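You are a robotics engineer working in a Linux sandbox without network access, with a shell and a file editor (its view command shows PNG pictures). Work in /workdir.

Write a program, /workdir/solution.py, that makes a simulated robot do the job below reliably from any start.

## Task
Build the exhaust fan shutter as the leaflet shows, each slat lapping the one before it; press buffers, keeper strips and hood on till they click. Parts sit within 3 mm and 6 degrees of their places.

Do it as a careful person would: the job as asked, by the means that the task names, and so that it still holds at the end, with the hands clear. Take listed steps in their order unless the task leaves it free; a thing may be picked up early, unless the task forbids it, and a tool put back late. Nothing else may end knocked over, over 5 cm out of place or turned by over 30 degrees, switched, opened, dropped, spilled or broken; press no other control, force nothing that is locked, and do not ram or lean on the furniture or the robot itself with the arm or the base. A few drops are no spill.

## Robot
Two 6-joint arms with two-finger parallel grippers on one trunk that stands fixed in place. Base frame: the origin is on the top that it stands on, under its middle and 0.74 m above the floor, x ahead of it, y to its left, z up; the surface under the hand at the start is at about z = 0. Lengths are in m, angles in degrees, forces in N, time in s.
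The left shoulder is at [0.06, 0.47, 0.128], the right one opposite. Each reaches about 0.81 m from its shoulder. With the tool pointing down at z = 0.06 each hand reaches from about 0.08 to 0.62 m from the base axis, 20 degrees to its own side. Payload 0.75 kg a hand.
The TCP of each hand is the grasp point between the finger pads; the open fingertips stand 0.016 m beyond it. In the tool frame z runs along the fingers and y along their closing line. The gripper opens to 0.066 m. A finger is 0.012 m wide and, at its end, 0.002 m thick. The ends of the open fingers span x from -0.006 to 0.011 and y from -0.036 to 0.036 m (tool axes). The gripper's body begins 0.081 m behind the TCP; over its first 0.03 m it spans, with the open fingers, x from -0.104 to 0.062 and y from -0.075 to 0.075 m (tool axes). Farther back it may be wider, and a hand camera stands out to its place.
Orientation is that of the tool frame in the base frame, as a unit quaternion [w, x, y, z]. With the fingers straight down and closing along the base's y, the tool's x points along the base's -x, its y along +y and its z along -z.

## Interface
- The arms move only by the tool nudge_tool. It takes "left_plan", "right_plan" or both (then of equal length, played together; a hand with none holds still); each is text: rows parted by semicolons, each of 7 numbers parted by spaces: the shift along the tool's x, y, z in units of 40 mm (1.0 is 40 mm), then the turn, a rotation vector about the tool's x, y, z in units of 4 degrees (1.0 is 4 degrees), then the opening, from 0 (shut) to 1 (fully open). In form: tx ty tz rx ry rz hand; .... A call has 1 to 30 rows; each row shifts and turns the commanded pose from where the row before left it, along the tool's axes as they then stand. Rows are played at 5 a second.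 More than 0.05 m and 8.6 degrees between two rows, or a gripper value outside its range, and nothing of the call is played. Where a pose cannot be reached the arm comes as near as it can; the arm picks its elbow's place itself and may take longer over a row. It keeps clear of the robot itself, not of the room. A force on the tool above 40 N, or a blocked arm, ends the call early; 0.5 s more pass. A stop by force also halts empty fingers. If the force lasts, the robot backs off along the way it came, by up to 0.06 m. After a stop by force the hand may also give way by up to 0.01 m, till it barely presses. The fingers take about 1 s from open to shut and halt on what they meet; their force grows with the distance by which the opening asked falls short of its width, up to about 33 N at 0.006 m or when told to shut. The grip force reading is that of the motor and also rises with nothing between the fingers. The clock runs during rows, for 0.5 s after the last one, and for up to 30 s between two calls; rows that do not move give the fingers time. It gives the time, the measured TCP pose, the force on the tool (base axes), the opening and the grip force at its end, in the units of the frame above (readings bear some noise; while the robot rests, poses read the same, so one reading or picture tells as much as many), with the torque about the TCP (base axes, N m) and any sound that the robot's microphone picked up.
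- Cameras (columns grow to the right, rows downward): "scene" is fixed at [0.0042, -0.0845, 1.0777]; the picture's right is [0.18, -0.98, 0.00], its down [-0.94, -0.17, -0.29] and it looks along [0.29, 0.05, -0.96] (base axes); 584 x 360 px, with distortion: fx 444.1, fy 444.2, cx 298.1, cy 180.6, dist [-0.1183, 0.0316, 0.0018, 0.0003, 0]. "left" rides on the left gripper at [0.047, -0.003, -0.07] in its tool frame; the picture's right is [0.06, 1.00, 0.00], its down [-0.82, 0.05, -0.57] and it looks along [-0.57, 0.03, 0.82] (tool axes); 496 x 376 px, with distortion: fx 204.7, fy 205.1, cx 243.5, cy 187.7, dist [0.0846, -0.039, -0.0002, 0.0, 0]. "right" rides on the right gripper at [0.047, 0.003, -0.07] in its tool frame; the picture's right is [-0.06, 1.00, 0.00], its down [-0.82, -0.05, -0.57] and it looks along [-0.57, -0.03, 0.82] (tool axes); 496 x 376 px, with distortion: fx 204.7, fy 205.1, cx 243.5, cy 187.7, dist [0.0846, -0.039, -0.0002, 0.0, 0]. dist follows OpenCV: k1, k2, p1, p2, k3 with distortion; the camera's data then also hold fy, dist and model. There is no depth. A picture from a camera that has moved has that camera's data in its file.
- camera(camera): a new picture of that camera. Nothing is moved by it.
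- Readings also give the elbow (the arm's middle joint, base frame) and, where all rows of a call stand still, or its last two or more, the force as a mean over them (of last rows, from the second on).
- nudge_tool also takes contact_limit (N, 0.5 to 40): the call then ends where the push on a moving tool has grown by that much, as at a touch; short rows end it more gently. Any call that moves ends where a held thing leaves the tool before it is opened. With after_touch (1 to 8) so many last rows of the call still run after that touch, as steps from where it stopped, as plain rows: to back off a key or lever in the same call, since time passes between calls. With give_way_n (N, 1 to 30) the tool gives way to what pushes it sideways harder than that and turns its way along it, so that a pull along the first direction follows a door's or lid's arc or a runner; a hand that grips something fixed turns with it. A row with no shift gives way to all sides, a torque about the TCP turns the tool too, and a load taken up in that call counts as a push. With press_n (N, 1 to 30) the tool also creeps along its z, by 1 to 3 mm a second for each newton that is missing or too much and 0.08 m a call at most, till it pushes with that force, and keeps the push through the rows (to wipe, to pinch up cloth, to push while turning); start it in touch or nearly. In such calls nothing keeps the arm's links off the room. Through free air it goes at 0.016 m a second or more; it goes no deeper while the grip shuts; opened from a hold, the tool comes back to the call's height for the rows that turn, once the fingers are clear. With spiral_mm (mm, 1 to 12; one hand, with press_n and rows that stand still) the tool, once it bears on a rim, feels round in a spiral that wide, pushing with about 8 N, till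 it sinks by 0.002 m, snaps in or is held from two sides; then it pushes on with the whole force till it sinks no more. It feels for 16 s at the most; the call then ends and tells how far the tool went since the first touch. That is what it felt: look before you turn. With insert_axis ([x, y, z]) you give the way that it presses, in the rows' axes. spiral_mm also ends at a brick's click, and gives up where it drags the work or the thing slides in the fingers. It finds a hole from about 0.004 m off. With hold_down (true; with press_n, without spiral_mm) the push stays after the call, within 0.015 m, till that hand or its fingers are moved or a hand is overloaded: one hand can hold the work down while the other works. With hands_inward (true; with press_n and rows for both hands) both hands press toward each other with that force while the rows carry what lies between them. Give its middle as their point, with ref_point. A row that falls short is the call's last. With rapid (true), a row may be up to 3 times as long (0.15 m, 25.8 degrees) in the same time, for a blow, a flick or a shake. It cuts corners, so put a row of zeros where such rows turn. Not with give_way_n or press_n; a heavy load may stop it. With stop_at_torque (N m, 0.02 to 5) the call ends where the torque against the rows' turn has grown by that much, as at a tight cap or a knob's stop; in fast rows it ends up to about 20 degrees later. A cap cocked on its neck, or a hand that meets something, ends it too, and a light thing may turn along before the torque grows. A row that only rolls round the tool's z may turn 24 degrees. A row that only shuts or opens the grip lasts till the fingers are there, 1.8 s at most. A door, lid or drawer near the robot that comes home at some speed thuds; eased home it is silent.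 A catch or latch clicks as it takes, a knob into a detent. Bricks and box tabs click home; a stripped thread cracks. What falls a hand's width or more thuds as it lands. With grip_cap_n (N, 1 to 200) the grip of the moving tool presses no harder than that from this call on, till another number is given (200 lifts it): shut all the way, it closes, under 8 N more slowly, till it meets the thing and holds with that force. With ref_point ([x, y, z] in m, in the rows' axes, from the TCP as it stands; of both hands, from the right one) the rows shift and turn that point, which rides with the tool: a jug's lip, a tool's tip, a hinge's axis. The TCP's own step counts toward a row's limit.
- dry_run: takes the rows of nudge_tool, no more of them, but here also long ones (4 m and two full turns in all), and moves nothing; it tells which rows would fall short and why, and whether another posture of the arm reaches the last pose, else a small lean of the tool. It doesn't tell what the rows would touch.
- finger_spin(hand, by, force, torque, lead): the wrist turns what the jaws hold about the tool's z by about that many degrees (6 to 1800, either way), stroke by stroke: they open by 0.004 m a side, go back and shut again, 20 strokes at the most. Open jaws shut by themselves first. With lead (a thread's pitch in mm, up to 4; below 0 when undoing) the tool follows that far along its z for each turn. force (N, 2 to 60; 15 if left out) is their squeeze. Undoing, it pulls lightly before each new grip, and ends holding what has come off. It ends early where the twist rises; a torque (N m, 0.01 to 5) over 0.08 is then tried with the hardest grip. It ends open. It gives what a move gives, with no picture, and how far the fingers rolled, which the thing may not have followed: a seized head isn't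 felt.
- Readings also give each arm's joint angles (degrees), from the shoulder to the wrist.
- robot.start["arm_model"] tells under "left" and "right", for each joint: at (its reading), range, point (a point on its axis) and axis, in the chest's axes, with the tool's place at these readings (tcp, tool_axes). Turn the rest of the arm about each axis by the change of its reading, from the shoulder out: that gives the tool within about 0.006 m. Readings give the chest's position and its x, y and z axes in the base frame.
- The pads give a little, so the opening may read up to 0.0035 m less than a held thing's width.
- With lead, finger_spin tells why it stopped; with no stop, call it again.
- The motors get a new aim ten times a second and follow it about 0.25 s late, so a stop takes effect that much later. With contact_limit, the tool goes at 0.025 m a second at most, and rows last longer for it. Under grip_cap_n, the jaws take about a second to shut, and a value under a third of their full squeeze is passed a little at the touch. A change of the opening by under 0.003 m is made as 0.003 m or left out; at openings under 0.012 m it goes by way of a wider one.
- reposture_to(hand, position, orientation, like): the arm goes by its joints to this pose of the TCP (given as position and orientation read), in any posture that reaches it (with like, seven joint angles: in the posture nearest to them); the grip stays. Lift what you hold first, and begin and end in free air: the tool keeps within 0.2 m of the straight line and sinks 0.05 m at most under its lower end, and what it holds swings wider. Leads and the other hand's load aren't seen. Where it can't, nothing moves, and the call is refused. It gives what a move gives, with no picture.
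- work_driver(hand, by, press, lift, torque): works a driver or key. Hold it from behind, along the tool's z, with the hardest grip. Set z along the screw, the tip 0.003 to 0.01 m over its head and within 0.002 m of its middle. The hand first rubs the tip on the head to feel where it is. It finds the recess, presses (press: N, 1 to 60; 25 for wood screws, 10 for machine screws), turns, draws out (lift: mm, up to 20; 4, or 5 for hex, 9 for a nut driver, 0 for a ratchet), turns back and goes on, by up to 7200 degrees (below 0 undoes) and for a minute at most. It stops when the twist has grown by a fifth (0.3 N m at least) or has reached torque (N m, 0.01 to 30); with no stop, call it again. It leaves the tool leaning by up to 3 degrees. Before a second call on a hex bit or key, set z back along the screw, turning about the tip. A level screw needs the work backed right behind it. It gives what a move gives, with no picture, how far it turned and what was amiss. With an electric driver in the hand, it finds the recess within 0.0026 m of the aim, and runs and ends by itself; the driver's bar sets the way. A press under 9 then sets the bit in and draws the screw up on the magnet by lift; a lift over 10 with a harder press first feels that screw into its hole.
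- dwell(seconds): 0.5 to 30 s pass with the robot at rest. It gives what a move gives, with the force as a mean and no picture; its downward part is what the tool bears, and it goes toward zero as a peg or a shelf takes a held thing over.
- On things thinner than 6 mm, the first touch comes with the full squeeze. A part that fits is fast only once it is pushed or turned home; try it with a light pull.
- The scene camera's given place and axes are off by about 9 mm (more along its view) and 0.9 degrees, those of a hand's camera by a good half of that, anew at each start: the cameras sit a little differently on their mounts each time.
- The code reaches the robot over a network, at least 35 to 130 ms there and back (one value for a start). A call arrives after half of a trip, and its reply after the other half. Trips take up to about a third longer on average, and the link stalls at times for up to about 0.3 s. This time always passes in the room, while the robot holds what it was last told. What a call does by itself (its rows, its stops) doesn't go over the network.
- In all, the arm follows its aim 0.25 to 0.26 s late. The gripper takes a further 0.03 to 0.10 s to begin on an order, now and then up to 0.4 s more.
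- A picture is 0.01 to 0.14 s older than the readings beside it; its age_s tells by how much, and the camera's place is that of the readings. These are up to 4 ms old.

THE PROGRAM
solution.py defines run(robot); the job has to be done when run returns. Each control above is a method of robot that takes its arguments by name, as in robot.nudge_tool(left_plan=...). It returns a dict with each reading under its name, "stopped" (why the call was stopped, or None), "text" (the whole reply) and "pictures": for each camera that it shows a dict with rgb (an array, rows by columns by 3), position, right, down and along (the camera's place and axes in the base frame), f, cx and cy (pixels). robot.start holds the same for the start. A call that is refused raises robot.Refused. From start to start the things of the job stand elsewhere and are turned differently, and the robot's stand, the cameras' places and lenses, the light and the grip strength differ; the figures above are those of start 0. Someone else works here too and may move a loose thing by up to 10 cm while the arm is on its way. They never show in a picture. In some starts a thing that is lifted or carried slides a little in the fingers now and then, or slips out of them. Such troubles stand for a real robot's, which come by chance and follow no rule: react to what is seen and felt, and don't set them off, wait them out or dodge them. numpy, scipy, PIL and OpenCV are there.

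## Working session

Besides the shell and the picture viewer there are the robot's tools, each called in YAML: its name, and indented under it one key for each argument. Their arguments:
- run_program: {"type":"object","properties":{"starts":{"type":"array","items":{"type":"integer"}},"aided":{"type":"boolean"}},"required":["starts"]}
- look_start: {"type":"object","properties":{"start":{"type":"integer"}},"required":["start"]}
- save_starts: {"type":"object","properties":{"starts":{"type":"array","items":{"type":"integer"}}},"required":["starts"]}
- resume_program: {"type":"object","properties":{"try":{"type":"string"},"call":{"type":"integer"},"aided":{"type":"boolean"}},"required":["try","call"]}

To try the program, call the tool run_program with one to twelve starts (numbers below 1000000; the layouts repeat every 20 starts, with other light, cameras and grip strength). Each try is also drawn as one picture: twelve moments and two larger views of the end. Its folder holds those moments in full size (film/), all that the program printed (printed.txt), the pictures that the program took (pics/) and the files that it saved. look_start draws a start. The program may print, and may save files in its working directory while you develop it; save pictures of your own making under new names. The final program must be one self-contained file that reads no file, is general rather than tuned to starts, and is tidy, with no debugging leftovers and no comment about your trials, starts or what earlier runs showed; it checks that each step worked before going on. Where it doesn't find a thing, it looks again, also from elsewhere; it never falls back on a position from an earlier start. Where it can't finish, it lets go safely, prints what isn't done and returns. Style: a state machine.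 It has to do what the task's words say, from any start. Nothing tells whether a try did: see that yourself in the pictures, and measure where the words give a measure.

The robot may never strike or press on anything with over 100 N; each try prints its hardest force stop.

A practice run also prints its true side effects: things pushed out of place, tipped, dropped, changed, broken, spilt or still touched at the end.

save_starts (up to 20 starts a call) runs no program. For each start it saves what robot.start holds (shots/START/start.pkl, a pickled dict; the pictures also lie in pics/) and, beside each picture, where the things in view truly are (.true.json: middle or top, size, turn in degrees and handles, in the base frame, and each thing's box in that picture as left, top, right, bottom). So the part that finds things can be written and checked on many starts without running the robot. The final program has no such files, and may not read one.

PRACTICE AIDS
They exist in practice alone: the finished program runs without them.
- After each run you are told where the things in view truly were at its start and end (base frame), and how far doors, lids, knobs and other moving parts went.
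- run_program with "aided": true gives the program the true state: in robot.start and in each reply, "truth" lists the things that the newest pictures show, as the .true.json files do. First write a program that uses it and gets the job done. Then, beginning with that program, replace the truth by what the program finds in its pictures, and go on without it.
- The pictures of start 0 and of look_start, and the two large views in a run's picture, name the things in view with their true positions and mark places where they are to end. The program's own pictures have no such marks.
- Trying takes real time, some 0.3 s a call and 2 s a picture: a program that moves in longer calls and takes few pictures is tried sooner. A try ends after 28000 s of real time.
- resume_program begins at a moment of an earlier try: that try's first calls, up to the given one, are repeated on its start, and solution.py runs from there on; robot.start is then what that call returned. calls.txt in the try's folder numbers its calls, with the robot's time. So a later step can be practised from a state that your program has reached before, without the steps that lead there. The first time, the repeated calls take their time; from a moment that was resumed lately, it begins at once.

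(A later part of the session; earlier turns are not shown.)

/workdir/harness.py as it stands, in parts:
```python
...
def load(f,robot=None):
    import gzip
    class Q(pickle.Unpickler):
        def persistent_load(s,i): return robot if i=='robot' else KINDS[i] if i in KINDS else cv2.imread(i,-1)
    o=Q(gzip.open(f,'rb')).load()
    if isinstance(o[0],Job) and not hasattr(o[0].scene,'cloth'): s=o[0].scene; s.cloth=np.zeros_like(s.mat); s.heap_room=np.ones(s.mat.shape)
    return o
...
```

```bash
cd /workdir; cat src/hand.py src/seek.py
```

```text
from src.parts import *

# The joints stick until their command leads them by this much; the shoulder's share grows with its load.
DEAD_BAND = np.radians([0.14, 0.135, 0.42, 0.18, 0.22, 0.15])
STIFFNESS = np.array([340.0, 340, 340, 110, 110, 110])
JOINT_NOISE = np.radians([0.06, 0.1, 0.12, 0.1, 0.12, 0.12])
WAIST_LIMIT = 76.3
LEAN_TOLERANCE = np.radians(2.2)
TOUCH = 9.0
FINGERTIPS = np.array([[0.004, 0, TIP]])
# The camera's pole and the arms' own feet: x, y, how near the robot lets a gripper come, and height.
POSTS = np.array([(0, 0, 0.105, 1.0), (0.06, 0.47, 0.108, 0.14), (0.06, -0.47, 0.108, 0.14)])
# Points of a gripper, in the tool's axes, and how far the robot keeps each from that arm's foot.
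GUARD = np.array([(2, -35, 7, 125), (2, 35, 7, 125), (0, -40, -62, 149), (0, 40, -62, 149), (-19, 0, -159, 194)]) * MM
FOOT_TOP = 0.041
FRAME_WEIGHT = 6.5


class Trouble(Exception):
    """A step did not go as it should."""


def finger_points(opening):
    """Points on the fingers, in the tool's axes."""
    rings = [(16, (-1, 4, 9), (0, 2.3)), (11, (-2.8, 10), (0.5, 4.3)), (6, (-4.5, 11), (1, 6.3)), (-4, (-8, 13), (2, 10.4)),
             (-14, (-12, 15), (3, 14.4)), (-35, (-20, 21), (23,))]
    return np.array([(x, side * (y + opening / 2 / MM), z) for z, xs, ys in rings for x in xs for y in ys for side in (-1, 1)]) * MM


# Points on the gripper's body and its camera, in the tool's axes.
BODY_POINTS = np.array([(x, y, z) for x in (-104, -20, 62) for y in range(-75, 76, 25) for z in (-81, -130)]
                       + [(66, y, -62) for y in (-22, 22)] + [(x, y, -52) for x in (-28, 32) for y in (-55, 55)]
                       + [(x, y, -220) for x in (-45, 45) for y in (-45, 45)]) * MM


def post_room(points):
    """How far points stay outside the room that the robot keeps round its own body."""
    level = np.linalg.norm(points[:, None, :2] - POSTS[:, :2], axis=2)
    return (np.hypot(level, np.maximum(points[:, 2:] - POSTS[:, 3], 0)) - POSTS[:, 2]).min(1)


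class Hand(Body):
    """One arm: moves its fingers to true poses, in spite of the friction in its joints."""

    def __init__(self, robot, side):
        super().__init__(robot.start, side)
        self.robot, self.reply = robot, robot.start
        self.q = self.joints(self.reply)
        self.command, self.sent, self.band = self.q.copy(), self.q.copy(), DEAD_BAND.copy()
        self.opening = FULL_OPENING
        self.clicks = 0
        self.mirror = np.array([1, np.sign(self.shoulder[1]), 1])
        self.find_fingers(self.reply["pictures"][side])
        self.blank = self.view(self.reply["pictures"][side], self.reply)

    @property
    def T(self):
        return self.tool(self.q)

    @property
    def width(self):
        return self.reply[self.side + "_gripper_width"]

    @property
    def force(self):
        return np.array(self.reply[self.side + "_wrist_force"])

    @property
    def shoulder(self):
        return self.chain.points[1]

    def call(self, control, **arguments):
        """Uses one of the robot's controls, and counts the clicks that are heard meanwhile; a pop undoes one."""
        try:
            reply = getattr(self.robot, control)(**arguments)
        except self.robot.Refused as refusal:
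            raise Trouble(f"{control} was refused: {refusal}") from refusal
        heard = " ".join(line for line in reply["text"].splitlines() if "heard" in line)
        self.clicks += heard.count("snap") + heard.count("click") - heard.count("pop")
        return reply

    def look(self):
        return self.view(self.call("camera", camera=self.side)["pictures"][self.side], self.reply)

    def joints_for(self, T, near=None):
        """The readings at which the fingers are truly at T, or None if that is not well within reach."""
        base, hand = self.ends(self.errors)
        goal = inv(base) @ T @ inv(hand)
        wrist = goal[:3, 3] - 0.2 * goal[:3, 2] - self.shoulder
        if np.linalg.norm(wrist) > 0.594 or np.linalg.norm(wrist[:2]) < 0.1:
            return None
        q = near
        if near is None:
            q, home = self.chain.zero.copy(), self.chain.points[4] - self.shoulder
            q[0] += (np.arctan2(wrist[1], wrist[0]) - np.arctan2(home[1], home[0])) * self.chain.axes[0, 2]
            now, _, axes = self.chain.links(q)
            q[5] += rotvec(goal[:3, :3] @ now[:3, :3].T) @ axes[5]
        q = self.chain.inverse(goal, q)
        if q is None:
            return None
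        q = q - self.offsets(q, self.errors)
        if near is None:
            q[5] = (q[5] + np.pi) % (2 * np.pi) - np.pi
        low, high = self.chain.range.T
        allowed = np.all((q > low + 0.04) & (q < high - 0.04)) and abs(np.degrees(q[0])) < WAIST_LIMIT
        return q if allowed and (q[2] < 2 or self.foot_room(q) > 0) else None

    def foot_room(self, q):
        """How far the gripper stays outside the room that the robot keeps round this arm's foot."""
        points = apply(self.chain.forward(q), GUARD[:, :3])
        level = np.linalg.norm((points - self.shoulder)[:, :2], axis=1)
        return (np.hypot(level, np.maximum(points[:, 2] - FOOT_TOP, 0)) - GUARD[:, 3]).min()

    def burden(self, T, P):
        """The cost of bearing the frame at P with the tool at T: far out, the shoulder is too weak for it."""
        q = self.joints_for(T)
        if q is None:
            return np.inf
        _, points, axes = self.chain.links(q)
        return 8 * ramp(abs(self.chain.weight_torque(q)[1] - axes[1] @ np.cross(P[:3, 3] - points[1], FRAME_WEIGHT * Z)), 10, 11.2)

    def strain(self, *poses):
        """How awkward some poses are for the arm: 0 if all are easy, infinite if one is out of reach."""
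        worst = 0
        for T in poses:
            q = self.joints_for(T)
            if q is None or post_room(apply(T, BODY_POINTS)).min() < 0:
                return np.inf
            degrees = np.abs(np.degrees(q))
            waist = ramp(degrees[0], 68, 75) + 6 * ramp(degrees[0], 74, WAIST_LIMIT)
            elbow = ramp(degrees[2], 48, 30) if q[2] < 2 else 6 * ramp(self.foot_room(q), 0.014, 0)
            worst = max(worst, waist + elbow + ramp(degrees[4], 35, 15) + ramp(degrees[5], 150, 173))
        return worst

    def path(self, q, T, step):
        """Joint angles along the straight way from q to T, eased at both ends."""
        end = self.joints_for(T)
        if end is None:
            raise Trouble("a pose is out of reach")
        start = self.tool(q)
        count = max(np.linalg.norm(T[:3, 3] - start[:3, 3]) / step, np.abs(end - q).max() / np.radians(9) * min(2, 0.035 / step))
        count = int(count * 1.15) + 2
        pace = np.minimum(np.minimum(np.arange(count) + 1, count - np.arange(count)), 3)
        way, near = [], q
        for share in np.cumsum(pace) / pace.sum():
            blend = q + (end - q) * share
            near = self.joints_for(pose(self.tool(blend)[:3, :3], start[:3, 3] + (T[:3, 3] - start[:3, 3]) * share), near)
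            way.append(blend if near is None else near)
            near = way[-1]
        return way

    def way(self, poses, step=0.035):
        way = []
        for T in poses:
            if T is poses[-1] or np.abs(gap(T, self.tool(way[-1] if way else self.q))).max() > 2 * MM:
                way += self.path(way[-1] if way else self.q, T, step)
        return way

    def bands(self, q):
        load = abs(self.chain.weight_torque(q)[1])
        return self.band * (1, max(load, 2), 1, 1, 1, 1)

    def play(self, commands):
        """Sends joint commands as rows."""
        rows, aim = [], self.chain.forward(self.command)
        for command in commands:
            whole = gap(self.chain.forward(command), aim)
            count = int(max(np.linalg.norm(whole[:3]) / 0.048, np.linalg.norm(whole[3:]) / np.radians(8.4))) + 1
            for _ in range(count):
                local = both(aim[:3, :3].T) @ whole / count
                rows.append(np.r_[local[:3] / 0.04, np.degrees(local[3:]) / 4, self.opening / FULL_OPENING])
                aim = nudged(aim, whole / count)
        self.command = self.sent = commands[-1]
        for first in range(0, len(rows), 30):
            plan = "; ".join(" ".join(f"{value:.6f}" for value in row) for row in rows[first:first + 30])
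            self.reply = self.call("nudge_tool", **{self.side + "_plan": plan})
            self.q = self.joints(self.reply)
            if self.reply["stopped"] or "out of reach" in self.reply["text"]:
                self.command = self.q.copy()
                raise Trouble(f"the {self.side} arm was stopped: {self.reply['stopped'] or 'out of reach'}")

    def follow(self, way, free=True):
        """Leads the joints along a way. In free air, what they then lag by corrects the model of their friction."""
        commands, command, reached, sense = [], self.command, self.q, np.zeros(6)
        before, slack = self.q, self.command - self.q
        for q in way:
            moves = np.abs(q - reached) > np.radians(0.04)
            sense = np.where(moves, np.sign(q - reached), sense)
            command, reached = np.where(moves, q + sense * self.bands(q), command), np.where(moves, q, reached)
            commands.append(command)
        self.play(commands)
        if free:
            short = (reached - self.q) * sense
            stuck = (sense != 0) & (np.abs(self.q - before) < np.radians(0.04))
            self.command = self.command - sense * np.where(stuck, short + np.radians(0.03), 0.7 * short)
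            reverse = (slack * sense < -0.5 * self.bands(self.q)) & (np.abs(way[-1] - before).max() < np.radians(4))
            self.band = np.clip(self.band * (1 + 0.15 * reverse * short / self.bands(self.q)), 0.6 * DEAD_BAND, 1.5 * DEAD_BAND)

    def move(self, T, step, free=True):
        self.follow(self.path(self.q, T, step), free)

    def back_off(self, distance):
        """Draws the fingers back along themselves, or as nearly so as the arm reaches."""
        inward = unit((self.shoulder - self.T[:3, 3]) * (1, 1, 0))
        for swerve in (0, 0.3 * X, 0.3 * Y * self.mirror, 0.5 * inward, -0.5 * inward, 1.5 * inward):
            for way in (-self.T[:3, 2], Z):
                T = pose(p=distance * unit(way + swerve)) @ self.T
                if self.strain(T) < np.inf:
                    return self.move(T, step=distance / 4)

    def settle(self, T, points, tolerance, tries=8):
        """Creeps to T until some points of the tool are within (level, upright) mm of where T puts them, or rest on something."""
        scale = np.tile(1 / (np.array(tolerance)[[0, 0, 1]] * MM), len(points))
        for _ in range(tries):
            now = self.T
            miss = (apply(T, points) - apply(now, points)).ravel() * scale
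            lean = gap(T, now)[3:] / LEAN_TOLERANCE
            if max(np.abs(miss).max(), np.abs(lean).max()) < 1 or self.force[2] > TOUCH and miss[2::3].mean() < 1:
                break
            J = self.chain.jacobian(self.q)
            J = np.vstack([np.vstack([J[:3] - skew(p) @ J[3:] for p in points @ now[:3, :3].T]) * scale[:, None], J[3:] / LEAN_TOLERANCE])
            miss, best = np.r_[miss, lean], None
            lead = (self.command - self.q) / self.bands(self.q)
            for chosen in itertools.product((0, 1), repeat=6):
                chosen = np.array(chosen, bool)
                step = np.linalg.solve((J * chosen).T @ (J * chosen) + np.eye(6) * 1e3, (J * chosen).T @ miss)
                noise = JOINT_NOISE * chosen * (1.5 - 0.5 * np.clip(lead * np.sign(step), -1, 1))
                cost = ((J @ step - miss) ** 2).sum() + 0.3 * ((J * noise) ** 2).sum()
                if np.abs(step).max() > np.radians(0.05) and (best is None or cost < best[0]):
                    best = cost, step
            if best is None:
                break
            self.follow([self.q + best[1]] * 2, free=self.force[2] < TOUCH)

    def lower(self, T, points, level, stride=3 * MM, up=Z):
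        """Creeps down to T, holding some points of the tool on their lines. Returns by how much it was kept short."""
        free, stalls, lead = self.force[2], 0, 0
        short = (apply(self.T, points) - apply(T, points)).mean(0) @ up
        for _ in range(int(short / stride) + 6):
            if short < 0.7 * MM:
                break
            self.settle(pose(p=max(0, short - stride) * up) @ T, points, (level, 0.6), 1)
            before, short = short, (apply(self.T, points) - apply(T, points)).mean(0) @ up
            stalls = stalls + 1 if before - short < 0.3 * min(before, stride) else 0
            lead = lead + self.sent - self.command if stalls else 0
            note("      lower", short * 1e3, gap(self.T, T) * np.repeat([1e3, 57.3], 3), "F", self.force)  #DEV
            if self.force[2] - free > (TOUCH, 5, 2, -np.inf)[stalls]:
                break
        self.command = self.command + lead
        return short

    def push(self, force, rows=4):
        """Bears with a force (base axes) on what the tool touches."""
        goal = self.q + self.chain.jacobian(self.q)[:3].T @ force / STIFFNESS
        self.play([self.command + (goal - self.command) * min(1, (k + 1) / (rows - 1)) for k in range(rows)])

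    def relax(self, rest=0):
        self.push(-rest * Z, 2)

    def grip(self, opening):
        self.opening = float(np.clip(opening, 0, FULL_OPENING))
        self.play([self.command] * 3)
from src.hand import *

TABLE = np.array([[0.05, -0.64], [0.70, 0.64]])
UNSEEN = 0.25


class Lead:
    """A spot at which a part may lie, and the view that shows it, if any does."""

    def __init__(self, kind, point, yaw, score=1, view=None):
        self.kind, self.point, self.yaw, self.score, self.view = kind, point, yaw, score, view

    @property
    def fresh(self):
        """Whether it is known to be something that was not there before."""
        return self.view is not None and self.view.changes is not None


def grid(low, high, cell):
    return np.stack(np.meshgrid(*(np.arange(a, b, cell) for a, b in zip(low, high)), indexing="ij"), -1)


def footprint(half):
    """Points all over a level rectangle."""
    points = np.stack(np.meshgrid(*(np.linspace(-h, h, int(h / 0.004) + 1) for h in half), [0]), -1)
    return points.reshape(-1, 3)


def tint_at(view, tint, spots, level):
    """A tint as the view shows it at some spots of a level, and which of them it shows at all."""
    points = np.concatenate([spots, np.full(spots.shape[:-1] + (1,), level)], -1)
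    camera = view.camera
    pixels = view.project(apply(inv(camera), points))
    steep = np.linalg.norm(spots - camera[:2, 3], axis=-1) < 1.5 * (camera[2, 3] - level)
    return view.read(view.sought(tint), pixels), view.shows(pixels) & steep


def templates(shape, cell):
    """For each yaw, a filter that answers to the shape's tint within its outline from above, and to none around it."""
    middle = (shape.corners.min(0) + shape.corners.max(0)) / 2
    half = int((np.linalg.norm(np.ptp(shape.corners, axis=0)[:2]) / 2 + 0.02) / cell)
    spots = grid([-half, -half], [half + 1, half + 1], 1) * cell + middle[:2]
    met = shape.cast(5 * Z, np.c_[spots.reshape(-1, 2), np.full(spots[..., 0].size, -5)])[1]
    inside = (shape.tints[met] == shape.tint).reshape(spots.shape[:2])
    away = cv2.distanceTransform((~inside).astype(np.uint8), cv2.DIST_L2, 3) * cell
    around = (away > 0.004) & (away < 0.018)
    kernel = (inside / inside.sum() - around / around.sum()).astype(np.float32)
    return [(yaw, cv2.warpAffine(kernel, cv2.getRotationMatrix2D((half, half), yaw, 1), kernel.shape))
            for yaw in (np.arange(0, 180, 6.0) if half * cell > 0.04 else [0.0])]


def leads(view, kind, shape, near=None, foot=0.007):
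    """Spots at which a view has something of the tint and outline of a kind's shape, the likeliest first."""
    cell, level = (2 * MM if kind is BUFFER else 3 * MM), foot + kind.size[2] / 2
    spots = grid(*(TABLE if near is None else (near[:2] - 0.24, near[:2] + 0.24)), cell)
    tint, seen = tint_at(view, shape.tint, spots, level)
    tint = np.where(seen, tint, UNSEEN).astype(np.float32)
    yaws, kernels = zip(*templates(shape, cell))
    scores = np.array([cv2.GaussianBlur(cv2.filter2D(tint, -1, kernel), (0, 0), 0.8) for kernel in kernels])
    best, found = scores.max(0), []
    if near is not None:
        best[np.linalg.norm(spots - near[:2], axis=2) > 0.12] = 0
    for _ in range(14):
        at = np.unravel_index(best.argmax(), best.shape)
        lead = Lead(kind, np.r_[spots[at], level], yaws[scores[:, at[0], at[1]].argmax()], best[at], view)
        local = (spots - spots[at]) @ turn(Z, lead.yaw)[:2, :2]
        best[np.all(np.abs(local) < kind.size[:2] * (0.75, 0.5) + 0.006, 2)] = 0
        if kind in STRIPS:
            # The edge of a wide thing answers to the filter too, but has the tint on one side.
            sides = [np.all(np.abs(local - (0, side * 0.035)) < (0.06, 0.012), 2) for side in (-1, 1)]
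            lead.score -= 0.5 * np.ptp([tint[side].sum() / max(side.sum(), 1) for side in sides])
        found += [lead] * bool(lead.score > 0.27)
    return found


def merit(view, kind, fit):
    """A fit's worth, less something if the part's pins are not where it puts them."""
    if fit is None:
        return 0
    pixels = view.project(apply(fit.T, kind.pins))
    black = view.read(view.tint("black"), pixels)[view.shows(pixels)]
    return worth(fit) - 0.15 * np.sum(1 - black) / max(len(black), 1)


def unlike(kind, A, B):
    """Whether a kind lies in another way at A than at B."""
    if kind is BUFFER:
        return abs(A[:3, 2] @ B[:3, 2]) < 0.8
    return min(np.linalg.norm(gap(A, B @ twin)[3:]) for twin in kind.twins) > np.radians(35)


def leaning(kind, T):
    """How surely a part at T lies in none of its usual ways, but against something."""
    if kind in STRIPS:
        return ramp(min(angle(R[2, 1:], T[2, 1:3]) for R, _ in kind.rests), 20, 32)
    return kind is FRAME and tilt(T) > 1


def oddness(kind, T):
    """How unusual it is for a kind to lie as at T."""
    return max(kind.rests, key=lambda rest: rest[0][2] @ T[2, :3])[1] + 0.04 * leaning(kind, T)


def other_rests(kind, T):
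    """The other ways in which a kind can lie where T has it."""
    if kind in STRIPS and leaning(kind, T) > 0.5:
        return [T[:3, :3] @ turn(axis, 180) for axis in (X, Y, Z)]
    along, across = T[:3, 0], unit(np.cross(Z, T[:3, 0] + 1e-3 * T[:3, 2]))
    base = np.c_[along, across, np.cross(along, across)] if kind in STRIPS else np.eye(3) if kind is BUFFER else T[:3, :3]
    return [Rotation.from_matrix(base @ R).as_matrix() for R, _ in kind.rests]


def standing(T, shift, yaw):
    """The place of the frame flat on the table at about T, known to `shift` mm and `yaw` degrees."""
    return Place(pose(turn(Z, heading(T)), T[:3, 3] * (1, 1, 0)), spread(shift, 0.2, 0.05, yaw))


def resting(kind, R, middle, shift, lax=1):
    """The place of a part that lies about as R turns it, with its middle known to `shift` mm; `lax` times as loosely as usual."""
    if kind is FRAME and not leaning(kind, R):
        return standing(pose(R, middle), shift, 4)
    doubt = spread(shift, shift, 1, 15 if kind is BUFFER else 4)
    across = unit(np.cross(Z, R[:, 0] + 1e-3 * R[:, 2]))
    axes = np.c_[np.cross(across, Z), across]
    doubt[3:, 3:] += axes @ np.diag((lax * np.radians(kind.wobble)) ** 2) @ axes.T
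    return Place(pose(R, middle - R @ kind.middle), doubt)


def hollowness(view, T, end):
    """How much darker than its rim the middle of one end face of a buffer at T is."""
    around = np.linspace(0, 2 * np.pi, 12, endpoint=False)
    rings = np.array([np.c_[r * np.cos(around), r * np.sin(around), np.full(12, 6 + 6 * end)] for r in (1.0, 4.2)]) * MM
    middle, rim = np.median(view.read(view.image, view.project(apply(T, rings)))[..., 0], 1)
    return np.log((rim + 8) / (middle + 8))
```

```bash
cd /workdir; cat harness.py rs.py lg.py sh.py ed.py; ls runs/037_start204; cat runs/037_start204/printed.txt | tail -30
```

```text
"""Dev harness: logs, overlays and checkpoints for the Job."""
import sys,os,pickle,time,hashlib,io,traceback
sys.path.insert(0,'/workdir')
from src.job import *
import src.job as J
from dev import draw,U
np.set_printoptions(linewidth=200,suppress=True,precision=2)
KINDS=dict(FRAME=FRAME,SCREEN=SCREEN,BUFFER=BUFFER,SLAT=SLAT,KEEPER=KEEPER,HOOD=HOOD)
os.makedirs('/workdir/store',exist_ok=True)
class Tap:
    def __init__(s,robot,n=0): s.r=robot; s.start=robot.start; s.Refused=robot.Refused; s.n=n; s.truth=robot.start.get('truth'); s.t=robot.start.get('t')
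    def __getattr__(s,name):
        def f(**k):
            s.n+=1; out=getattr(s.r,name)(**k); s.truth=out.get('truth') or s.truth; s.t=out.get('t',s.t)
            if name=='nudge_tool': S.moves.append((s.n,k,{a:b for a,b in out.items() if a not in('pictures','truth')}))
            odd=[l for l in out['text'].split('\n') if l and not l.startswith(('left','right','t:','chest','camera','stops so far'))]
            if (odd or out.get('stopped')) and name!='camera': say('    !',out.get('stopped'),' | '.join(odd)[:400])
            return out
        return f
def revive(cls,d,gain):
    v=cls.__new__(cls); v.changes=None; v.known={}; v.__dict__.update(d); v.maps={}; v.image=cv2.GaussianBlur((v.rgb*gain).astype(np.float32),(0,0),0.6); return v
class P(pickle.Pickler):
    def persistent_id(s,o):
        if isinstance(o,Tap): return 'robot'
        if isinstance(o,Kind): return [k for k in KINDS if KINDS[k] is o][0]
        if isinstance(o,np.ndarray) and o.dtype==np.uint8 and o.size>50000:
            f='/workdir/store/'+hashlib.md5(o.tobytes()).hexdigest()+'.png'
            if not os.path.exists(f): cv2.imwrite(f,o)
            return f
    def reducer_override(s,o):
        if isinstance(o,View): return revive,(View,{k:v for k,v in o.__dict__.items() if k not in('image','maps')},o.stance.body.gain)
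        return NotImplemented
def dump(o,f):
    import gzip
    with gzip.open(f,'wb',1) as g: P(g).dump(o)
def load(f,robot=None):
    import gzip
    class Q(pickle.Unpickler):
        def persistent_load(s,i): return robot if i=='robot' else KINDS[i] if i in KINDS else cv2.imread(i,-1)
    o=Q(gzip.open(f,'rb')).load()
    if isinstance(o[0],Job) and not hasattr(o[0].scene,'cloth'): s=o[0].scene; s.cloth=np.zeros_like(s.mat); s.heap_room=np.ones(s.mat.shape)
    return o
S=SimpleNamespace(moves=[],tap=None,log=None,k=0,stop=None,t0=time.time())
class Stop(BaseException): pass
def say(*w):
    line=' '.join('%.3g'%x if isinstance(x,(float,np.floating)) else str(x).replace('\n','') for x in w)
    print(S.tap.n if S.tap else '',line,file=S.log or sys.stdout,flush=True)
def out(*w):
    w=list(w)
    if w[0]=='STATE':
        job=w[2]; say('STATE',w[1],job.kind.name,len(job.scene.seated),'t=%s real=%d'%(S.tap.t,time.time()-S.t0))
        dump((job,w[1]),'ck/%04d_%s.pkl'%(S.tap.n,w[1]))
        if S.stop and S.stop(job,w[1]): raise Stop
        return
    if w[0]=='TRACE':
        if not isinstance(w[1],Trouble): print(traceback.format_exc(limit=-3)); say(traceback.format_exc())
        return
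    if 'TRUE' in [x for x in w if isinstance(x,str)]:
        i=[k for k,x in enumerate(w) if isinstance(x,str) and x=='TRUE'][0]; kind,T,v=w[i+1:i+4]; m=apply(T,kind.middle)
        w=w[:i]+['at',np.round(m*1e3).astype(int).tolist(),round(heading(T)),round(tilt(T))]
        ts=[t for t in (S.tap and S.tap.truth or []) if t['name'].split()[-1]==kind.name.split()[-1] and 'centre' in t]
        if ts:
            t=min(ts,key=lambda t:np.linalg.norm(np.array(t['centre'])-m)); w+=['true',np.round(np.array(t['centre'])*1e3).astype(int).tolist(),round(t.get('yaw',0)),round(t.get('tilt',0))]
        if S.tap:
            S.k+=1; cv2.imwrite('dbg/%04d_%d_%s.jpg'%(S.tap.n,S.k,w[0].strip()),draw(v,[(kind.shape,inv(v.camera)@T)],2)[:,:,::-1])
            dump((v,[kind,T,ts]),'dbg/%04d_%d_%s.pkl'%(S.tap.n,S.k,w[0].strip()))
        return say(*w)
    vs=[i for i,x in enumerate(w) if isinstance(x,View)]
    if vs:
        i=vs[0]; v=w[i]; rest=w[i+1:]; w=w[:i]; items=[]
        if rest:
            kind,fit=rest[:2]
            if fit is None: w.append('no fit')
            else:
                w.append('W%.2f m%.2f w%.2f c%.2f s%.1f n%d'%(worth(fit),fit.match,fit.weakest,fit.colour,fit.strain,fit.count)); items=[(kind.shape,fit.T)]
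                if len(rest)>2: w.append(np.round(both(v.camera[:3,:3])@gap(fit.T,rest[2])*U,1))
        if S.tap:
            S.k+=1; cv2.imwrite('dbg/%04d_%d_%s.jpg'%(S.tap.n,S.k,w[0].strip()),draw(v,items,2)[:,:,::-1])
            dump((v,rest),'dbg/%04d_%d_%s.pkl'%(S.tap.n,S.k,w[0].strip()))
    say(*w)
note.out=out
def dropper(job,robot,chance=1.0,most=1,late=0.6,kinds=None,seed=0):
    rng=np.random.default_rng(int(abs(robot.start['left_position'][0])*1e6)+seed); count={}
    def travel(self,hand,T):
        key=(self.kind.name,len(self.scene.seated))
        carrying=hand is self.hand and self.held is not None and np.linalg.norm(T[:3,3]-hand.T[:3,3])>0.05
        if not carrying or count.get(key,0)>=most or rng.random()>chance or kinds and self.kind.name.split()[-1] not in kinds: return old(self,hand,T)
        count[key]=count.get(key,0)+1
        way=self.plan.route(hand,T,apply(self.held,self.kind.corners))
        d=np.r_[0,np.cumsum(np.linalg.norm(np.diff([hand.tool(q)[:3,3] for q in way],axis=0),axis=1))]
        share=rng.uniform(0.5,1) if rng.random()<late else rng.uniform(0,1)
        cut=int(np.clip(np.searchsorted(d,share*d[-1])-2,1,len(way)-2))
        hand.follow(way[:cut]); hand.opening=min(hand.width+0.02,FULL_OPENING); hand.follow((way[cut:]+[way[-1]]*3)[:3]); hand.grip(0)
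        say('DROP',key,round(share,2),hand.T[:3,3].round(3)); raise Trouble('dropped on purpose')
    old=Job.travel; Job.travel=travel
def go(robot,resume=None,stop=None,tweak=None,only=None,drops=None):
    if only:
        SEATS[:]=[SEATS[i] for i in only]; old=Scene.is_loose
        Scene.is_loose=lambda s,l: old(s,l) and not(l.kind is HOOD and l.point[1]>0.2)
    for d in('ck','dbg'): os.makedirs(d,exist_ok=True)
    S.log=open('detail.txt','w'); S.stop=stop; S.t0=time.time()
    if isinstance(resume,(list,tuple)):
        def far(f):
            job,_=load('/workdir/runs/'+f); st=robot.start; d=0
            for h in job.hands:
                if h.side+'_position' in st: d+=np.abs(np.array(st[h.side+'_position'])-h.reply[h.side+'_position']).sum()*(h is job.hand)
                elif h.side in st.get('pictures',{}): d+=np.abs(np.array(st['pictures'][h.side]['position'])-(h.read_pose(h.reply)@h.told_mount)[:3,3]).sum()
            return d
        resume=min(resume,key=far); print('resumed',resume)
    S.tap=Tap(robot,int(os.path.basename(resume)[:4]) if resume else 0)
    J.print=lambda *w:(print(S.tap.n,*w),say('PRINT',*w))
    job,state=load('/workdir/runs/'+resume,S.tap) if resume else (Job(S.tap),'begin')
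    for k,v in dict(overview=None,askew=False,site=0).items(): job.__dict__.setdefault(k,v)
    if drops: dropper(job,robot,**drops)
    if tweak: state=tweak(job,state) or state
    try: job.run(state)
    except Stop: pass
    except Exception: traceback.print_exc(limit=-3,file=sys.stdout); say(traceback.format_exc())
    pickle.dump(S.moves,open('moves.pkl','wb'))
    print('end: seated',len(job.scene.seated),'calls',S.tap.n,'t',S.tap.t,'real',int(time.time()-S.t0),'cpu',int(time.process_time()),'MB',__import__('resource').getrusage(0).ru_maxrss//1024)
import sys,glob
import os; ONLY=os.environ.get('ONLY'); stop=sys.argv[1]; L=[]
for a in sys.argv[2:]:
    run,n=a.split(':'); f=sorted(glob.glob(f'/workdir/runs/{run}/ck/{n}*.pkl'))[0]; L.append(f.split('runs/')[1])
open('/workdir/solution.py','w').write(f'''import sys; sys.path.insert(0,'/workdir')
import harness as H
def run(robot):
    H.go(robot, resume={L or None!r}, only={ONLY}, drops={os.environ.get("DROPS")}, stop=lambda job,state: {stop})
'''); print(L)
import sys,re,glob
# lg.py RUN START FROM TO [exclude regex]
f=glob.glob(f'/workdir/runs/{sys.argv[1]}_start{sys.argv[2]}/detail.txt')[0]; a,b=int(sys.argv[3]),int(sys.argv[4]); ex=re.compile(sys.argv[5] if len(sys.argv)>5 else 'vantage|lower')
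for l in open(f):
    m=re.match(r'(\d+) ',l)
    if (not m or a<=int(m[1])<=b) and not ex.search(l): print(re.sub(r' +',' ',l.rstrip())[:190])
import sys,glob,cv2,numpy as np
from dev import sheet
run=sys.argv[1]; cols=int(sys.argv[2]); sc=float(sys.argv[3])
ims=[]
for p in sys.argv[4:]:
    for f in sorted(glob.glob(f'/workdir/runs/{run}*/{p}*.jpg')+glob.glob(f'/workdir/runs/{run}*/{p}*.png')+glob.glob(f'/workdir/runs/{run}*/dbg/{p}*.jpg')):
        im=cv2.imread(f)[:,:,::-1]; im=cv2.resize(im,None,fx=sc,fy=sc,interpolation=cv2.INTER_AREA if sc<1 else cv2.INTER_CUBIC).copy()
        cv2.putText(im,f.split('/')[-1][:-4],(3,14),0,0.5,(255,255,0),1,cv2.LINE_AA); ims.append(im)
sheet(ims,cols); print(len(ims))
def sub(f,a,b,n=1):
    f='/workdir/src/'+f+'.py' if '.' not in f else f
    s=open(f).read(); assert s.count(a)>=1,(f,a); assert n==0 or s.count(a)==n,(f,a,s.count(a)); open(f,'w').write(s.replace(a,b))
def span(f,a,b,new):
    f='/workdir/src/'+f+'.py'; s=open(f).read(); i=s.index(a); j=s.index(b,i+1); open(f,'w').write(s[:i]+new+s[j:])
calls.txt
ck
dbg
detail.txt
film
film.png
moves.pkl
pics
printed.txt
solution.py
512 slat, pick: it is not where it was
546 slat, find: not found
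597 slat, pick: the slat is out of reach
606 slat, find: the right arm was stopped: out of reach
617 slat, find: not found
667 slat, find: not found
706 slat, pick: the slat is out of reach
719 slat, find: not found
756 slat, pick: the slat is out of reach
774 slat, find: not found
823 slat, find: not found
823 Not done: slat, keeper strip, keeper strip, hood
end: seated 7 calls 826 t 1720.8 real 2632 cpu 349 MB 267
```

```bash
cd /workdir; python lg.py 037 204 495 680 'lower|settle'
```

```text
497 held W0.86 m0.85 w0.82 c0.90 s0.1 n382 [-0.1 -0. -0.2 -0.1 0. 0. ]
497 sight frame W0.91 m0.91 w0.82 c0.99 s0.3 n251 [ 0.1 0.2 0. 0. -0. -0. ]
497 off [[-0.1, 0.6, 0.6], [-0.1, 0.2, 1.4]]
497 STATE release slat 6 t=890.1 real=1439
500 STATE check slat 6 t=895.2 real=1451
500 vantage left 2.71 (0, 0, 27, 0, np.float64(0.19))
502 sight frame W0.95 m0.94 w0.90 c1.00 s0.5 n474 [ 0.2 -0.4 -0.2 -0.1 -0. 0. ]
502 seated W0.86 m0.85 w0.77 c1.00 s1.7 n216 [ 0.1 0.4 -0.7 1.4 0.8 0.2]
502 check [[-0.1, -0.2, 0.1], [-0.1, -0.8, -2.2]] 1.62 False
502 STATE next_part slat 7 t=897.3 real=1455
502 vantage left 3.57 (0, 0, 27, 0, np.float64(0.25))
504 sight frame W0.94 m0.94 w0.90 c1.00 s0.2 n419 [-0.1 -0.2 0.1 -0. 0. 0. ]
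504 STATE find slat 7 t=899.7 real=1460
504 leads [(0.69, [0.446, 0.236]), (0.67, [0.431, -0.178]), (0.46, [0.182, -0.262]), (0.39, [0.434, -0.208]), (0.36, [0.479, -0.154]), (0.3, [0.452, -0.28]), (0.3, [0.452, -0.376])]
504 vantage left 3.64 (20, 0, 18, 0, np.float64(0.22))
507 examine slat 0.671 90 0.799 [83, 83, 62, 55, 48] at [446, 234, 19] -85 11
507 vantage left 2.96 (0, 0, 27, 0, np.float64(0.19))
510 examine slat 0.814 96 0.845 [83, 83, 83, 64, 54, 54] at [446, 234, 18] -86 9
510 sight slat W0.89 m0.89 w0.83 c0.96 s0.2 n271 [ 0.1 -0.1 -0.3 -0.5 0.2 0.1]
510 sight slat W0.83 m0.84 w0.74 c0.90 s0.4 n261 [-0.2 -0.5 0.3 1.7 -0.6 0.3]
510 check [[-274.1, -168.5, -26.4], [-102.9, -326.1, -1.5]] 5.02 False
510 STATE pick slat 7 t=921.0 real=1495
510 pick left 2.48 -1 0.028 0 -7 0 0.013
512 sight slat W0.16 m0.18 w0.02 c0.41 s3.7 n324 [ 3.6 -0.8 1. -0.2 -0.6 0.5]
512 PRINT slat, pick: it is not where it was
512 STATE recover slat 7 t=926.3 real=1505
514 STATE survey slat 7 t=929.5 real=1511
535 STATE find slat 7 t=961.6 real=1568
535 leads [(0.69, [0.431, -0.184]), (0.47, [0.182, -0.262]), (0.43, [0.218, -0.262]), (0.42, [0.437, -0.238]), (0.39, [0.449, 0.14]), (0.3, [0.485, -0.13]), (0.29, [0.284, -0.316])]
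535 vantage right 3.64 (-20, 0, 18, 0, np.float64(0.22))
537 examine slat 0.65 90 0.477 [49, 48, 48, 39, 35] at [424, -186, 16] -93 159
537 vantage right 2.71 (0, 0, 27, 0, np.float64(0.19))
539 examine slat 0.537 84 0.358 [42, 42, 39, 36, 36, 25] at [422, -187, 16] -93 133
539 vantage right 3.86 (-20, 0, 18, 0, np.float64(0.19))
542 vantage right 3.21 (-20, 0, 18, 0, np.float64(0.19))
544 examine slat 0.39 0 0.378 [45, 44, 29, 26, 8] at [186, -268, 18] 6 145
544 vantage right 2.71 (0, 0, 27, 0, np.float64(0.19))
546 examine slat 0.365 0 0.192 [29, 29, 28, 22, 18, 15] at [183, -268, 8] -179 56
546 PRINT slat, find: not found
546 STATE recover slat 7 t=998.0 real=1616
548 STATE survey slat 7 t=1003.0 real=1620
569 STATE find slat 7 t=1032.2 real=1653
572 sight frame W0.94 m0.94 w0.88 c1.00 s0.4 n415 [-0.3 0.1 0.1 0. 0. -0. ]
572 changes []
572 leads [(0.71, [0.428, -0.184]), (0.45, [0.437, -0.238]), (0.44, [0.182, -0.262]), (0.43, [0.452, 0.137]), (0.41, [0.485, -0.127]), (0.32, [0.107, -0.571]), (0.3, [0.224, -0.265])]
574 vantage right 3.21 (-20, 0, 18, 0, np.float64(0.19))
576 examine slat 0.632 90 0.547 [55, 44, 39, 39] at [429, -190, 23] -92 33
576 vantage right 2.71 (0, 0, 27, 0, np.float64(0.19))
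578 examine slat 0.518 84 0.586 [57, 56, 52, 42, 10] at [428, -186, 4] -93 59
578 vantage right 2.71 (0, 0, 27, 0, np.float64(0.19))
580 examine slat 0.633 90 0.471 [51, 37, 34, 30, 29] at [430, -185, 4] 87 112
580 vantage right 3.64 (-20, 0, 18, 0, np.float64(0.22))
582 examine slat 0.633 84 0.517 [59, 54, 53, 39] at [434, -186, 3] -93 62
582 vantage right 2.71 (0, 0, 27, 0, np.float64(0.19))
584 examine slat 0.523 84 0.636 [59, 58, 58, 43, 19] at [430, -186, 3] 87 114
584 vantage right 2.71 (0, 0, 27, 0, np.float64(0.19))
586 examine slat 0.695 90 0.474 [56, 49, 38, 28, 25] at [430, -186, 3] 87 113
586 vantage right 3.86 (-20, 0, 18, 0, np.float64(0.19))
588 examine slat 0.328 0 0.574 [68, 61, 40, 30] at [185, -240, 71] 1 96
588 vantage right 2.71 (0, 0, 27, 0, np.float64(0.19))
590 examine slat 0.377 0 0.506 [51, 50, 40, 35] at [182, -259, 41] 1 84
590 vantage right 4.68 (-20, -15, 27, 0, np.float64(0.19))
592 examine slat 0.398 6 0.525 [43, 40, 39, 32, 31] at [187, -266, 9] -180 86
593 vantage left 4.5 (20, 0, 18, 0, np.float64(0.28))
595 examine slat 0.399 96 0.907 [91, 91, 73, 58, 55] at [459, 136, 6] -84 8
595 vantage left 4.48 (0, 0, 27, 20, np.float64(0.22))
597 examine slat 0.395 96 0.902 [91, 91, 91, 67, 60, 49] at [459, 136, 5] -84 8
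597 sight slat W0.91 m0.91 w0.86 c0.95 s0.6 n249 [-0.4 0.2 1.5 0.9 0.3 0.5]
597 sight slat W0.91 m0.91 w0.89 c0.94 s0.2 n195 [-0.3 0.2 0. -1.2 0.1 -0.4]
597 check [[-291.1, -69.5, -24.7], [-112.9, -228.5, -23.7]] 8.77 False
597 STATE pick slat 7 t=1123.7 real=1777
597 PRINT slat, pick: the slat is out of reach
597 STATE recover slat 7 t=1123.7 real=1779
599 STATE find slat 7 t=1130.7 real=1786
599 leads [(0.41, [0.485, -0.127]), (0.32, [0.107, -0.571]), (0.3, [0.224, -0.265]), (0.28, [0.299, -0.373])]
600 vantage right 5.82 (90, 0, 18, 0, np.float64(0.25))
602 examine slat 0.604 84 0.402 [42, 42, 40, 22, 20] at [421, -185, 22] -92 143
602 vantage right 3.64 (-20, 0, 18, 0, np.float64(0.22))
604 examine slat 0.667 84 0.486 [42, 39, 38, 38, 31, 30] at [432, -187, 14] -93 30
604 vantage right 5.58 (-20, -15, 18, 0, np.float64(0.28))
606 PRINT slat, find: the right arm was stopped: out of reach
606 STATE recover slat 7 t=1154.3 real=1819
608 STATE find slat 7 t=1157.2 real=1822
608 leads [(0.3, [0.224, -0.265]), (0.28, [0.299, -0.373])]
608 vantage right 3.21 (-20, 0, 18, 0, np.float64(0.19))
611 examine slat 0.406 0 0.448 [49, 49, 30, 29, 20] at [179, -263, 3] 7 150
611 vantage right 2.71 (0, 0, 27, 0, np.float64(0.19))
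613 examine slat 0.319 0 0.181 [31, 30, 30, 21, 21, 15] at [182, -269, 0] 1 133
613 vantage right 3.21 (-20, 0, 18, 0, np.float64(0.19))
615 examine slat 0.278 108 0.335 [36, 36, 25, 24, 11] at [277, -308, 4] -67 153
615 vantage right 2.71 (0, 0, 27, 0, np.float64(0.19))
617 examine slat 0.42 0 0.293 [19, 13, 12, 9, 8, 7] at [221, -274, 16] -179 5
617 PRINT slat, find: not found
617 STATE recover slat 7 t=1182.4 real=1860
619 STATE survey slat 7 t=1187.8 real=1865
640 STATE find slat 7 t=1216.8 real=1910
642 sight frame W0.95 m0.95 w0.91 c1.00 s0.3 n424 [-0.2 0.1 0.1 0. 0. -0.1]
642 changes []
642 leads [(0.66, [0.437, -0.187]), (0.44, [0.182, -0.268]), (0.39, [0.482, -0.127]), (0.3, [0.224, -0.259]), (0.29, [0.455, -0.268]), (0.28, [0.449, -0.373])]
644 vantage right 3.64 (-20, 0, 18, 0, np.float64(0.22))
646 examine slat 0.642 84 0.525 [57, 55, 48, 40] at [426, -189, 24] 86 120
646 vantage right 2.71 (0, 0, 27, 0, np.float64(0.19))
648 examine slat 0.54 90 0.564 [58, 51, 47, 44, 40] at [428, -186, 4] -93 61
648 vantage right 2.71 (0, 0, 27, 0, np.float64(0.19))
650 examine slat 0.642 84 0.421 [37, 36, 29, 26, 25] at [427, -182, 12] 84 92
650 vantage right 4.06 (-20, 0, 18, 0, np.float64(0.19))
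653 vantage right 5.82 (90, 0, 18, 0, np.float64(0.25))
655 examine slat 0.586 84 0.582 [59, 57, 49, 43] at [424, -184, 6] -93 77
655 vantage right 3.64 (-20, 0, 18, 0, np.float64(0.22))
657 examine slat 0.657 90 0.564 [57, 54, 51, 42, 38] at [427, -185, 5] 88 105
657 vantage right 3.57 (0, 0, 18, 0, np.float64(0.25))
659 examine slat 0.62 90 0.644 [56, 46, 45, 43, 38] at [432, -186, 5] 87 121
659 vantage right 3.79 (-20, 0, 18, 0, np.float64(0.19))
661 examine slat 0.311 174 0.518 [52, 52, 49, 33] at [164, -271, 3] 178 75
661 vantage right 2.71 (0, 0, 27, 0, np.float64(0.19))
663 examine slat 0.3 0 0.476 [35, 24, 19, 14, 12] at [182, -263, 28] -179 95
663 vantage right 3.21 (-20, 0, 18, 0, np.float64(0.19))
665 examine slat 0.515 90 0.572 [59, 56, 40, 35] at [423, -187, 4] -93 75
665 vantage right 2.71 (0, 0, 27, 0, np.float64(0.19))
667 examine slat 0.601 90 0.546 [53, 53, 46, 44, 39] at [423, -185, 1] -93 76
667 PRINT slat, find: not found
667 STATE recover slat 7 t=1311.0 real=2068
669 STATE survey slat 7 t=1317.4 real=2076
```

View /workdir/runs/037_start204/film.png

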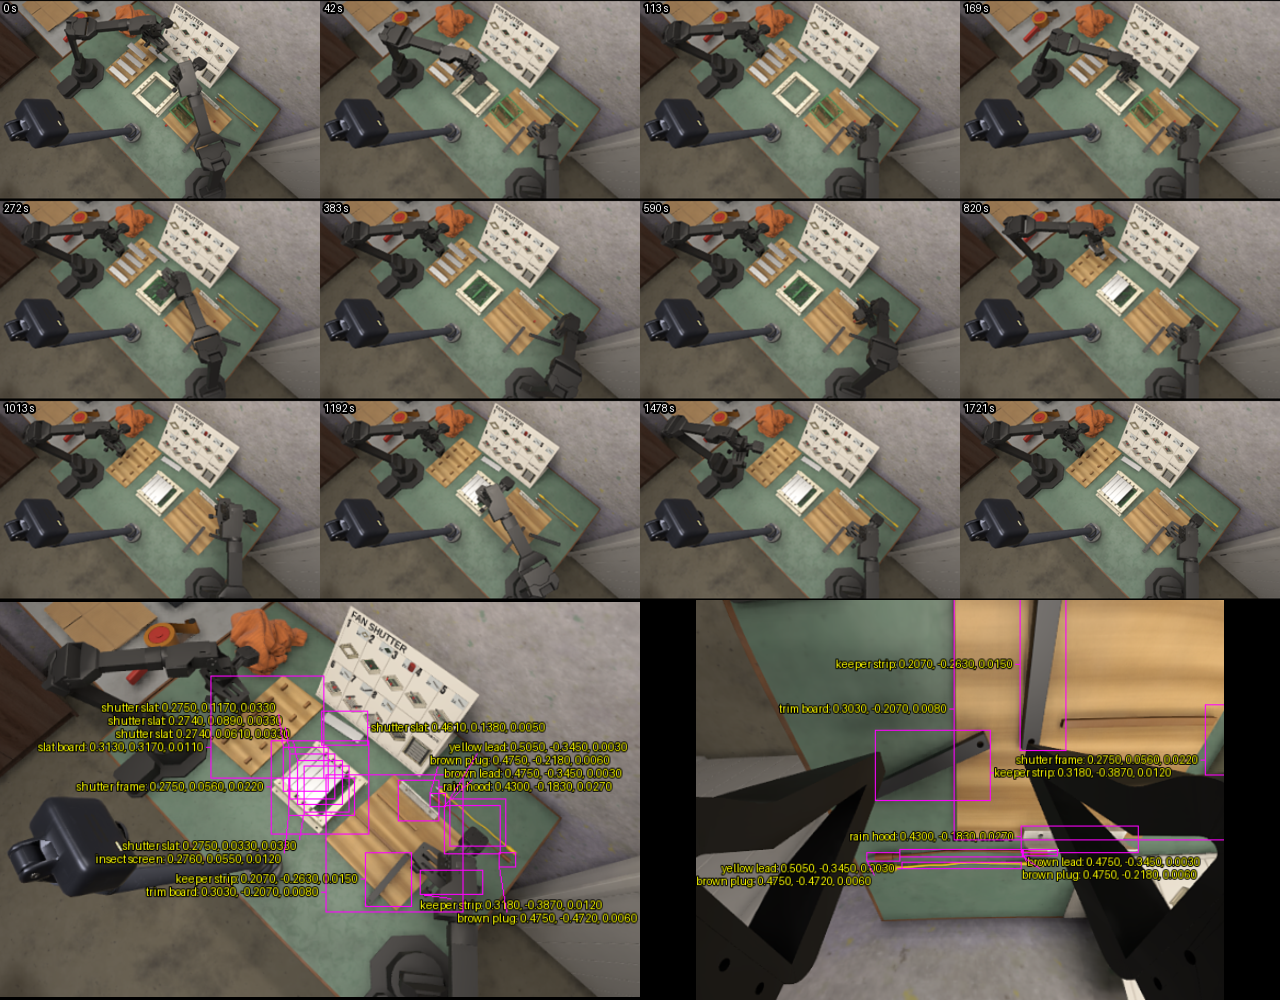

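```bash
cd /workdir; cat > t50.py <<'E'
from harness import *
import glob
for n in ('0504_find','0597_pick','0706_pick'):
    job,_=load(glob.glob(f'runs/037_start204/ck/{n}*.pkl')[0]); s=job.scene
    ys=s.spots[0,:,1]
    print(n,[(round(y,2),round(s.leaflet_foot[i],3),round(s.leaflet_aside[i],3)) for i,y in list(enumerate(ys))[160:400:16]])
job,_=load('runs/037_start204/ck/0597_pick.pkl'); s=job.scene
im=np.dstack([s.board,s.mat,s.paper])[::-1,::-1]*255
cv2.imwrite('v/m.png',cv2.resize(im.clip(0,255).astype(np.uint8),None,fx=2.4,fy=2.4))
E
python t50.py; python - <<'E'
import json,glob
for s in range(20):
    f=glob.glob(f'/workdir/shots/{s}/**/*scene*.true.json',recursive=True)
    if not f: continue
    d=json.load(open(f[0])); d=d if isinstance(d,list) else d.get('things',d)
    for t in d:
        if 'leaf' in t['name']: print(s,{k:v for k,v in t.items() if k not in('box','name')})
E
```

```text
0504_find [(np.float64(-0.24), np.float64(0.493), np.float64(0.095)), (np.float64(-0.2), np.float64(0.493), np.float64(0.055)), (np.float64(-0.16), np.float64(0.493), np.float64(0.015)), (np.float64(-0.12), np.float64(0.493), np.float64(0.0)), (np.float64(-0.08), np.float64(0.493), np.float64(0.0)), (np.float64(-0.04), np.float64(0.493), np.float64(0.0)), (np.float64(-0.0), np.float64(0.493), np.float64(0.0)), (np.float64(0.04), np.float64(0.493), np.float64(0.0)), (np.float64(0.08), np.float64(0.493), np.float64(0.0)), (np.float64(0.12), np.float64(0.493), np.float64(0.0)), (np.float64(0.16), np.float64(0.49), np.float64(0.0)), (np.float64(0.2), np.float64(0.49), np.float64(0.0)), (np.float64(0.24), np.float64(0.49), np.float64(0.0)), (np.float64(0.28), np.float64(0.49), np.float64(0.0)), (np.float64(0.32), np.float64(0.49), np.float64(0.035))]
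0597_pick [(np.float64(-0.24), np.float64(0.49), np.float64(0.095)), (np.float64(-0.2), np.float64(0.49), np.float64(0.055)), (np.float64(-0.16), np.float64(0.49), np.float64(0.015)), (np.float64(-0.12), np.float64(0.49), np.float64(0.0)), (np.float64(-0.08), np.float64(0.49), np.float64(0.0)), (np.float64(-0.04), np.float64(0.49), np.float64(0.0)), (np.float64(-0.0), np.float64(0.49), np.float64(0.0)), (np.float64(0.04), np.float64(0.473), np.float64(0.0)), (np.float64(0.08), np.float64(0.453), np.float64(0.0)), (np.float64(0.12), np.float64(0.453), np.float64(0.0)), (np.float64(0.16), np.float64(0.453), np.float64(0.0)), (np.float64(0.2), np.float64(0.453), np.float64(0.0)), (np.float64(0.24), np.float64(0.488), np.float64(0.0)), (np.float64(0.28), np.float64(0.488), np.float64(0.0)), (np.float64(0.32), np.float64(0.583), np.float64(0.015))]
0706_pick [(np.float64(-0.24), np.float64(0.49), np.float64(0.095)), (np.float64(-0.2), np.float64(0.49), np.float64(0.055)), (np.float64(-0.16), np.float64(0.49), np.float64(0.015)), (np.float64(-0.12), np.float64(0.49), np.float64(0.0)), (np.float64(-0.08), np.float64(0.49), np.float64(0.0)), (np.float64(-0.04), np.float64(0.49), np.float64(0.0)), (np.float64(-0.0), np.float64(0.49), np.float64(0.0)), (np.float64(0.04), np.float64(0.483), np.float64(0.0)), (np.float64(0.08), np.float64(0.45), np.float64(0.0)), (np.float64(0.12), np.float64(0.45), np.float64(0.0)), (np.float64(0.16), np.float64(0.45), np.float64(0.0)), (np.float64(0.2), np.float64(0.45), np.float64(0.0)), (np.float64(0.24), np.float64(0.488), np.float64(0.0)), (np.float64(0.28), np.float64(0.488), np.float64(0.0)), (np.float64(0.32), np.float64(0.568), np.float64(0.0))]
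0 {'centre': [0.635, 0.075, 0.133], 'size': [0.42, 0.193, 0.265], 'yaw': -90.0, 'tilt': 0, 'foot_top_z': [0.0, 0.265]}
1 {'centre': [0.59, 0.003, 0.133], 'size': [0.42, 0.193, 0.265], 'yaw': -88.0, 'tilt': 0, 'foot_top_z': [0.0, 0.265]}
3 {'centre': [0.635, 0.075, 0.133], 'size': [0.42, 0.193, 0.265], 'yaw': -90.0, 'tilt': 0, 'foot_top_z': [0.0, 0.265]}
4 {'centre': [0.588, 0.073, 0.133], 'size': [0.42, 0.193, 0.265], 'yaw': -89.0, 'tilt': 0, 'foot_top_z': [0.0, 0.265]}
5 {'centre': [0.593, 0.029, 0.133], 'size': [0.42, 0.193, 0.265], 'yaw': -90.0, 'tilt': 0, 'foot_top_z': [0.0, 0.265]}
10 {'centre': [0.639, 0.094, 0.133], 'size': [0.42, 0.193, 0.265], 'yaw': -91.0, 'tilt': 0, 'foot_top_z': [0.0, 0.265]}
11 {'centre': [0.628, 0.103, 0.133], 'size': [0.42, 0.193, 0.265], 'yaw': -90.0, 'tilt': 0, 'foot_top_z': [0.0, 0.265]}
12 {'centre': [0.585, 0.025, 0.133], 'size': [0.42, 0.193, 0.265], 'yaw': -90.0, 'tilt': 0, 'foot_top_z': [0.0, 0.265]}
14 {'centre': [0.586, 0.135, 0.133], 'size': [0.42, 0.193, 0.265], 'yaw': -93.0, 'tilt': 0, 'foot_top_z': [0.0, 0.265]}
16 {'centre': [0.63, 0.114, 0.133], 'size': [0.42, 0.193, 0.265], 'yaw': -91.0, 'tilt': 0, 'foot_top_z': [0.0, 0.265]}
18 {'centre': [0.635, 0.075, 0.133], 'size': [0.42, 0.193, 0.265], 'yaw': -90.0, 'tilt': 0, 'foot_top_z': [0.0, 0.265]}
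19 {'centre': [0.643, 0.073, 0.133], 'size': [0.42, 0.193, 0.265], 'yaw': -89.0, 'tilt': 0, 'foot_top_z': [0.0, 0.265]}
```

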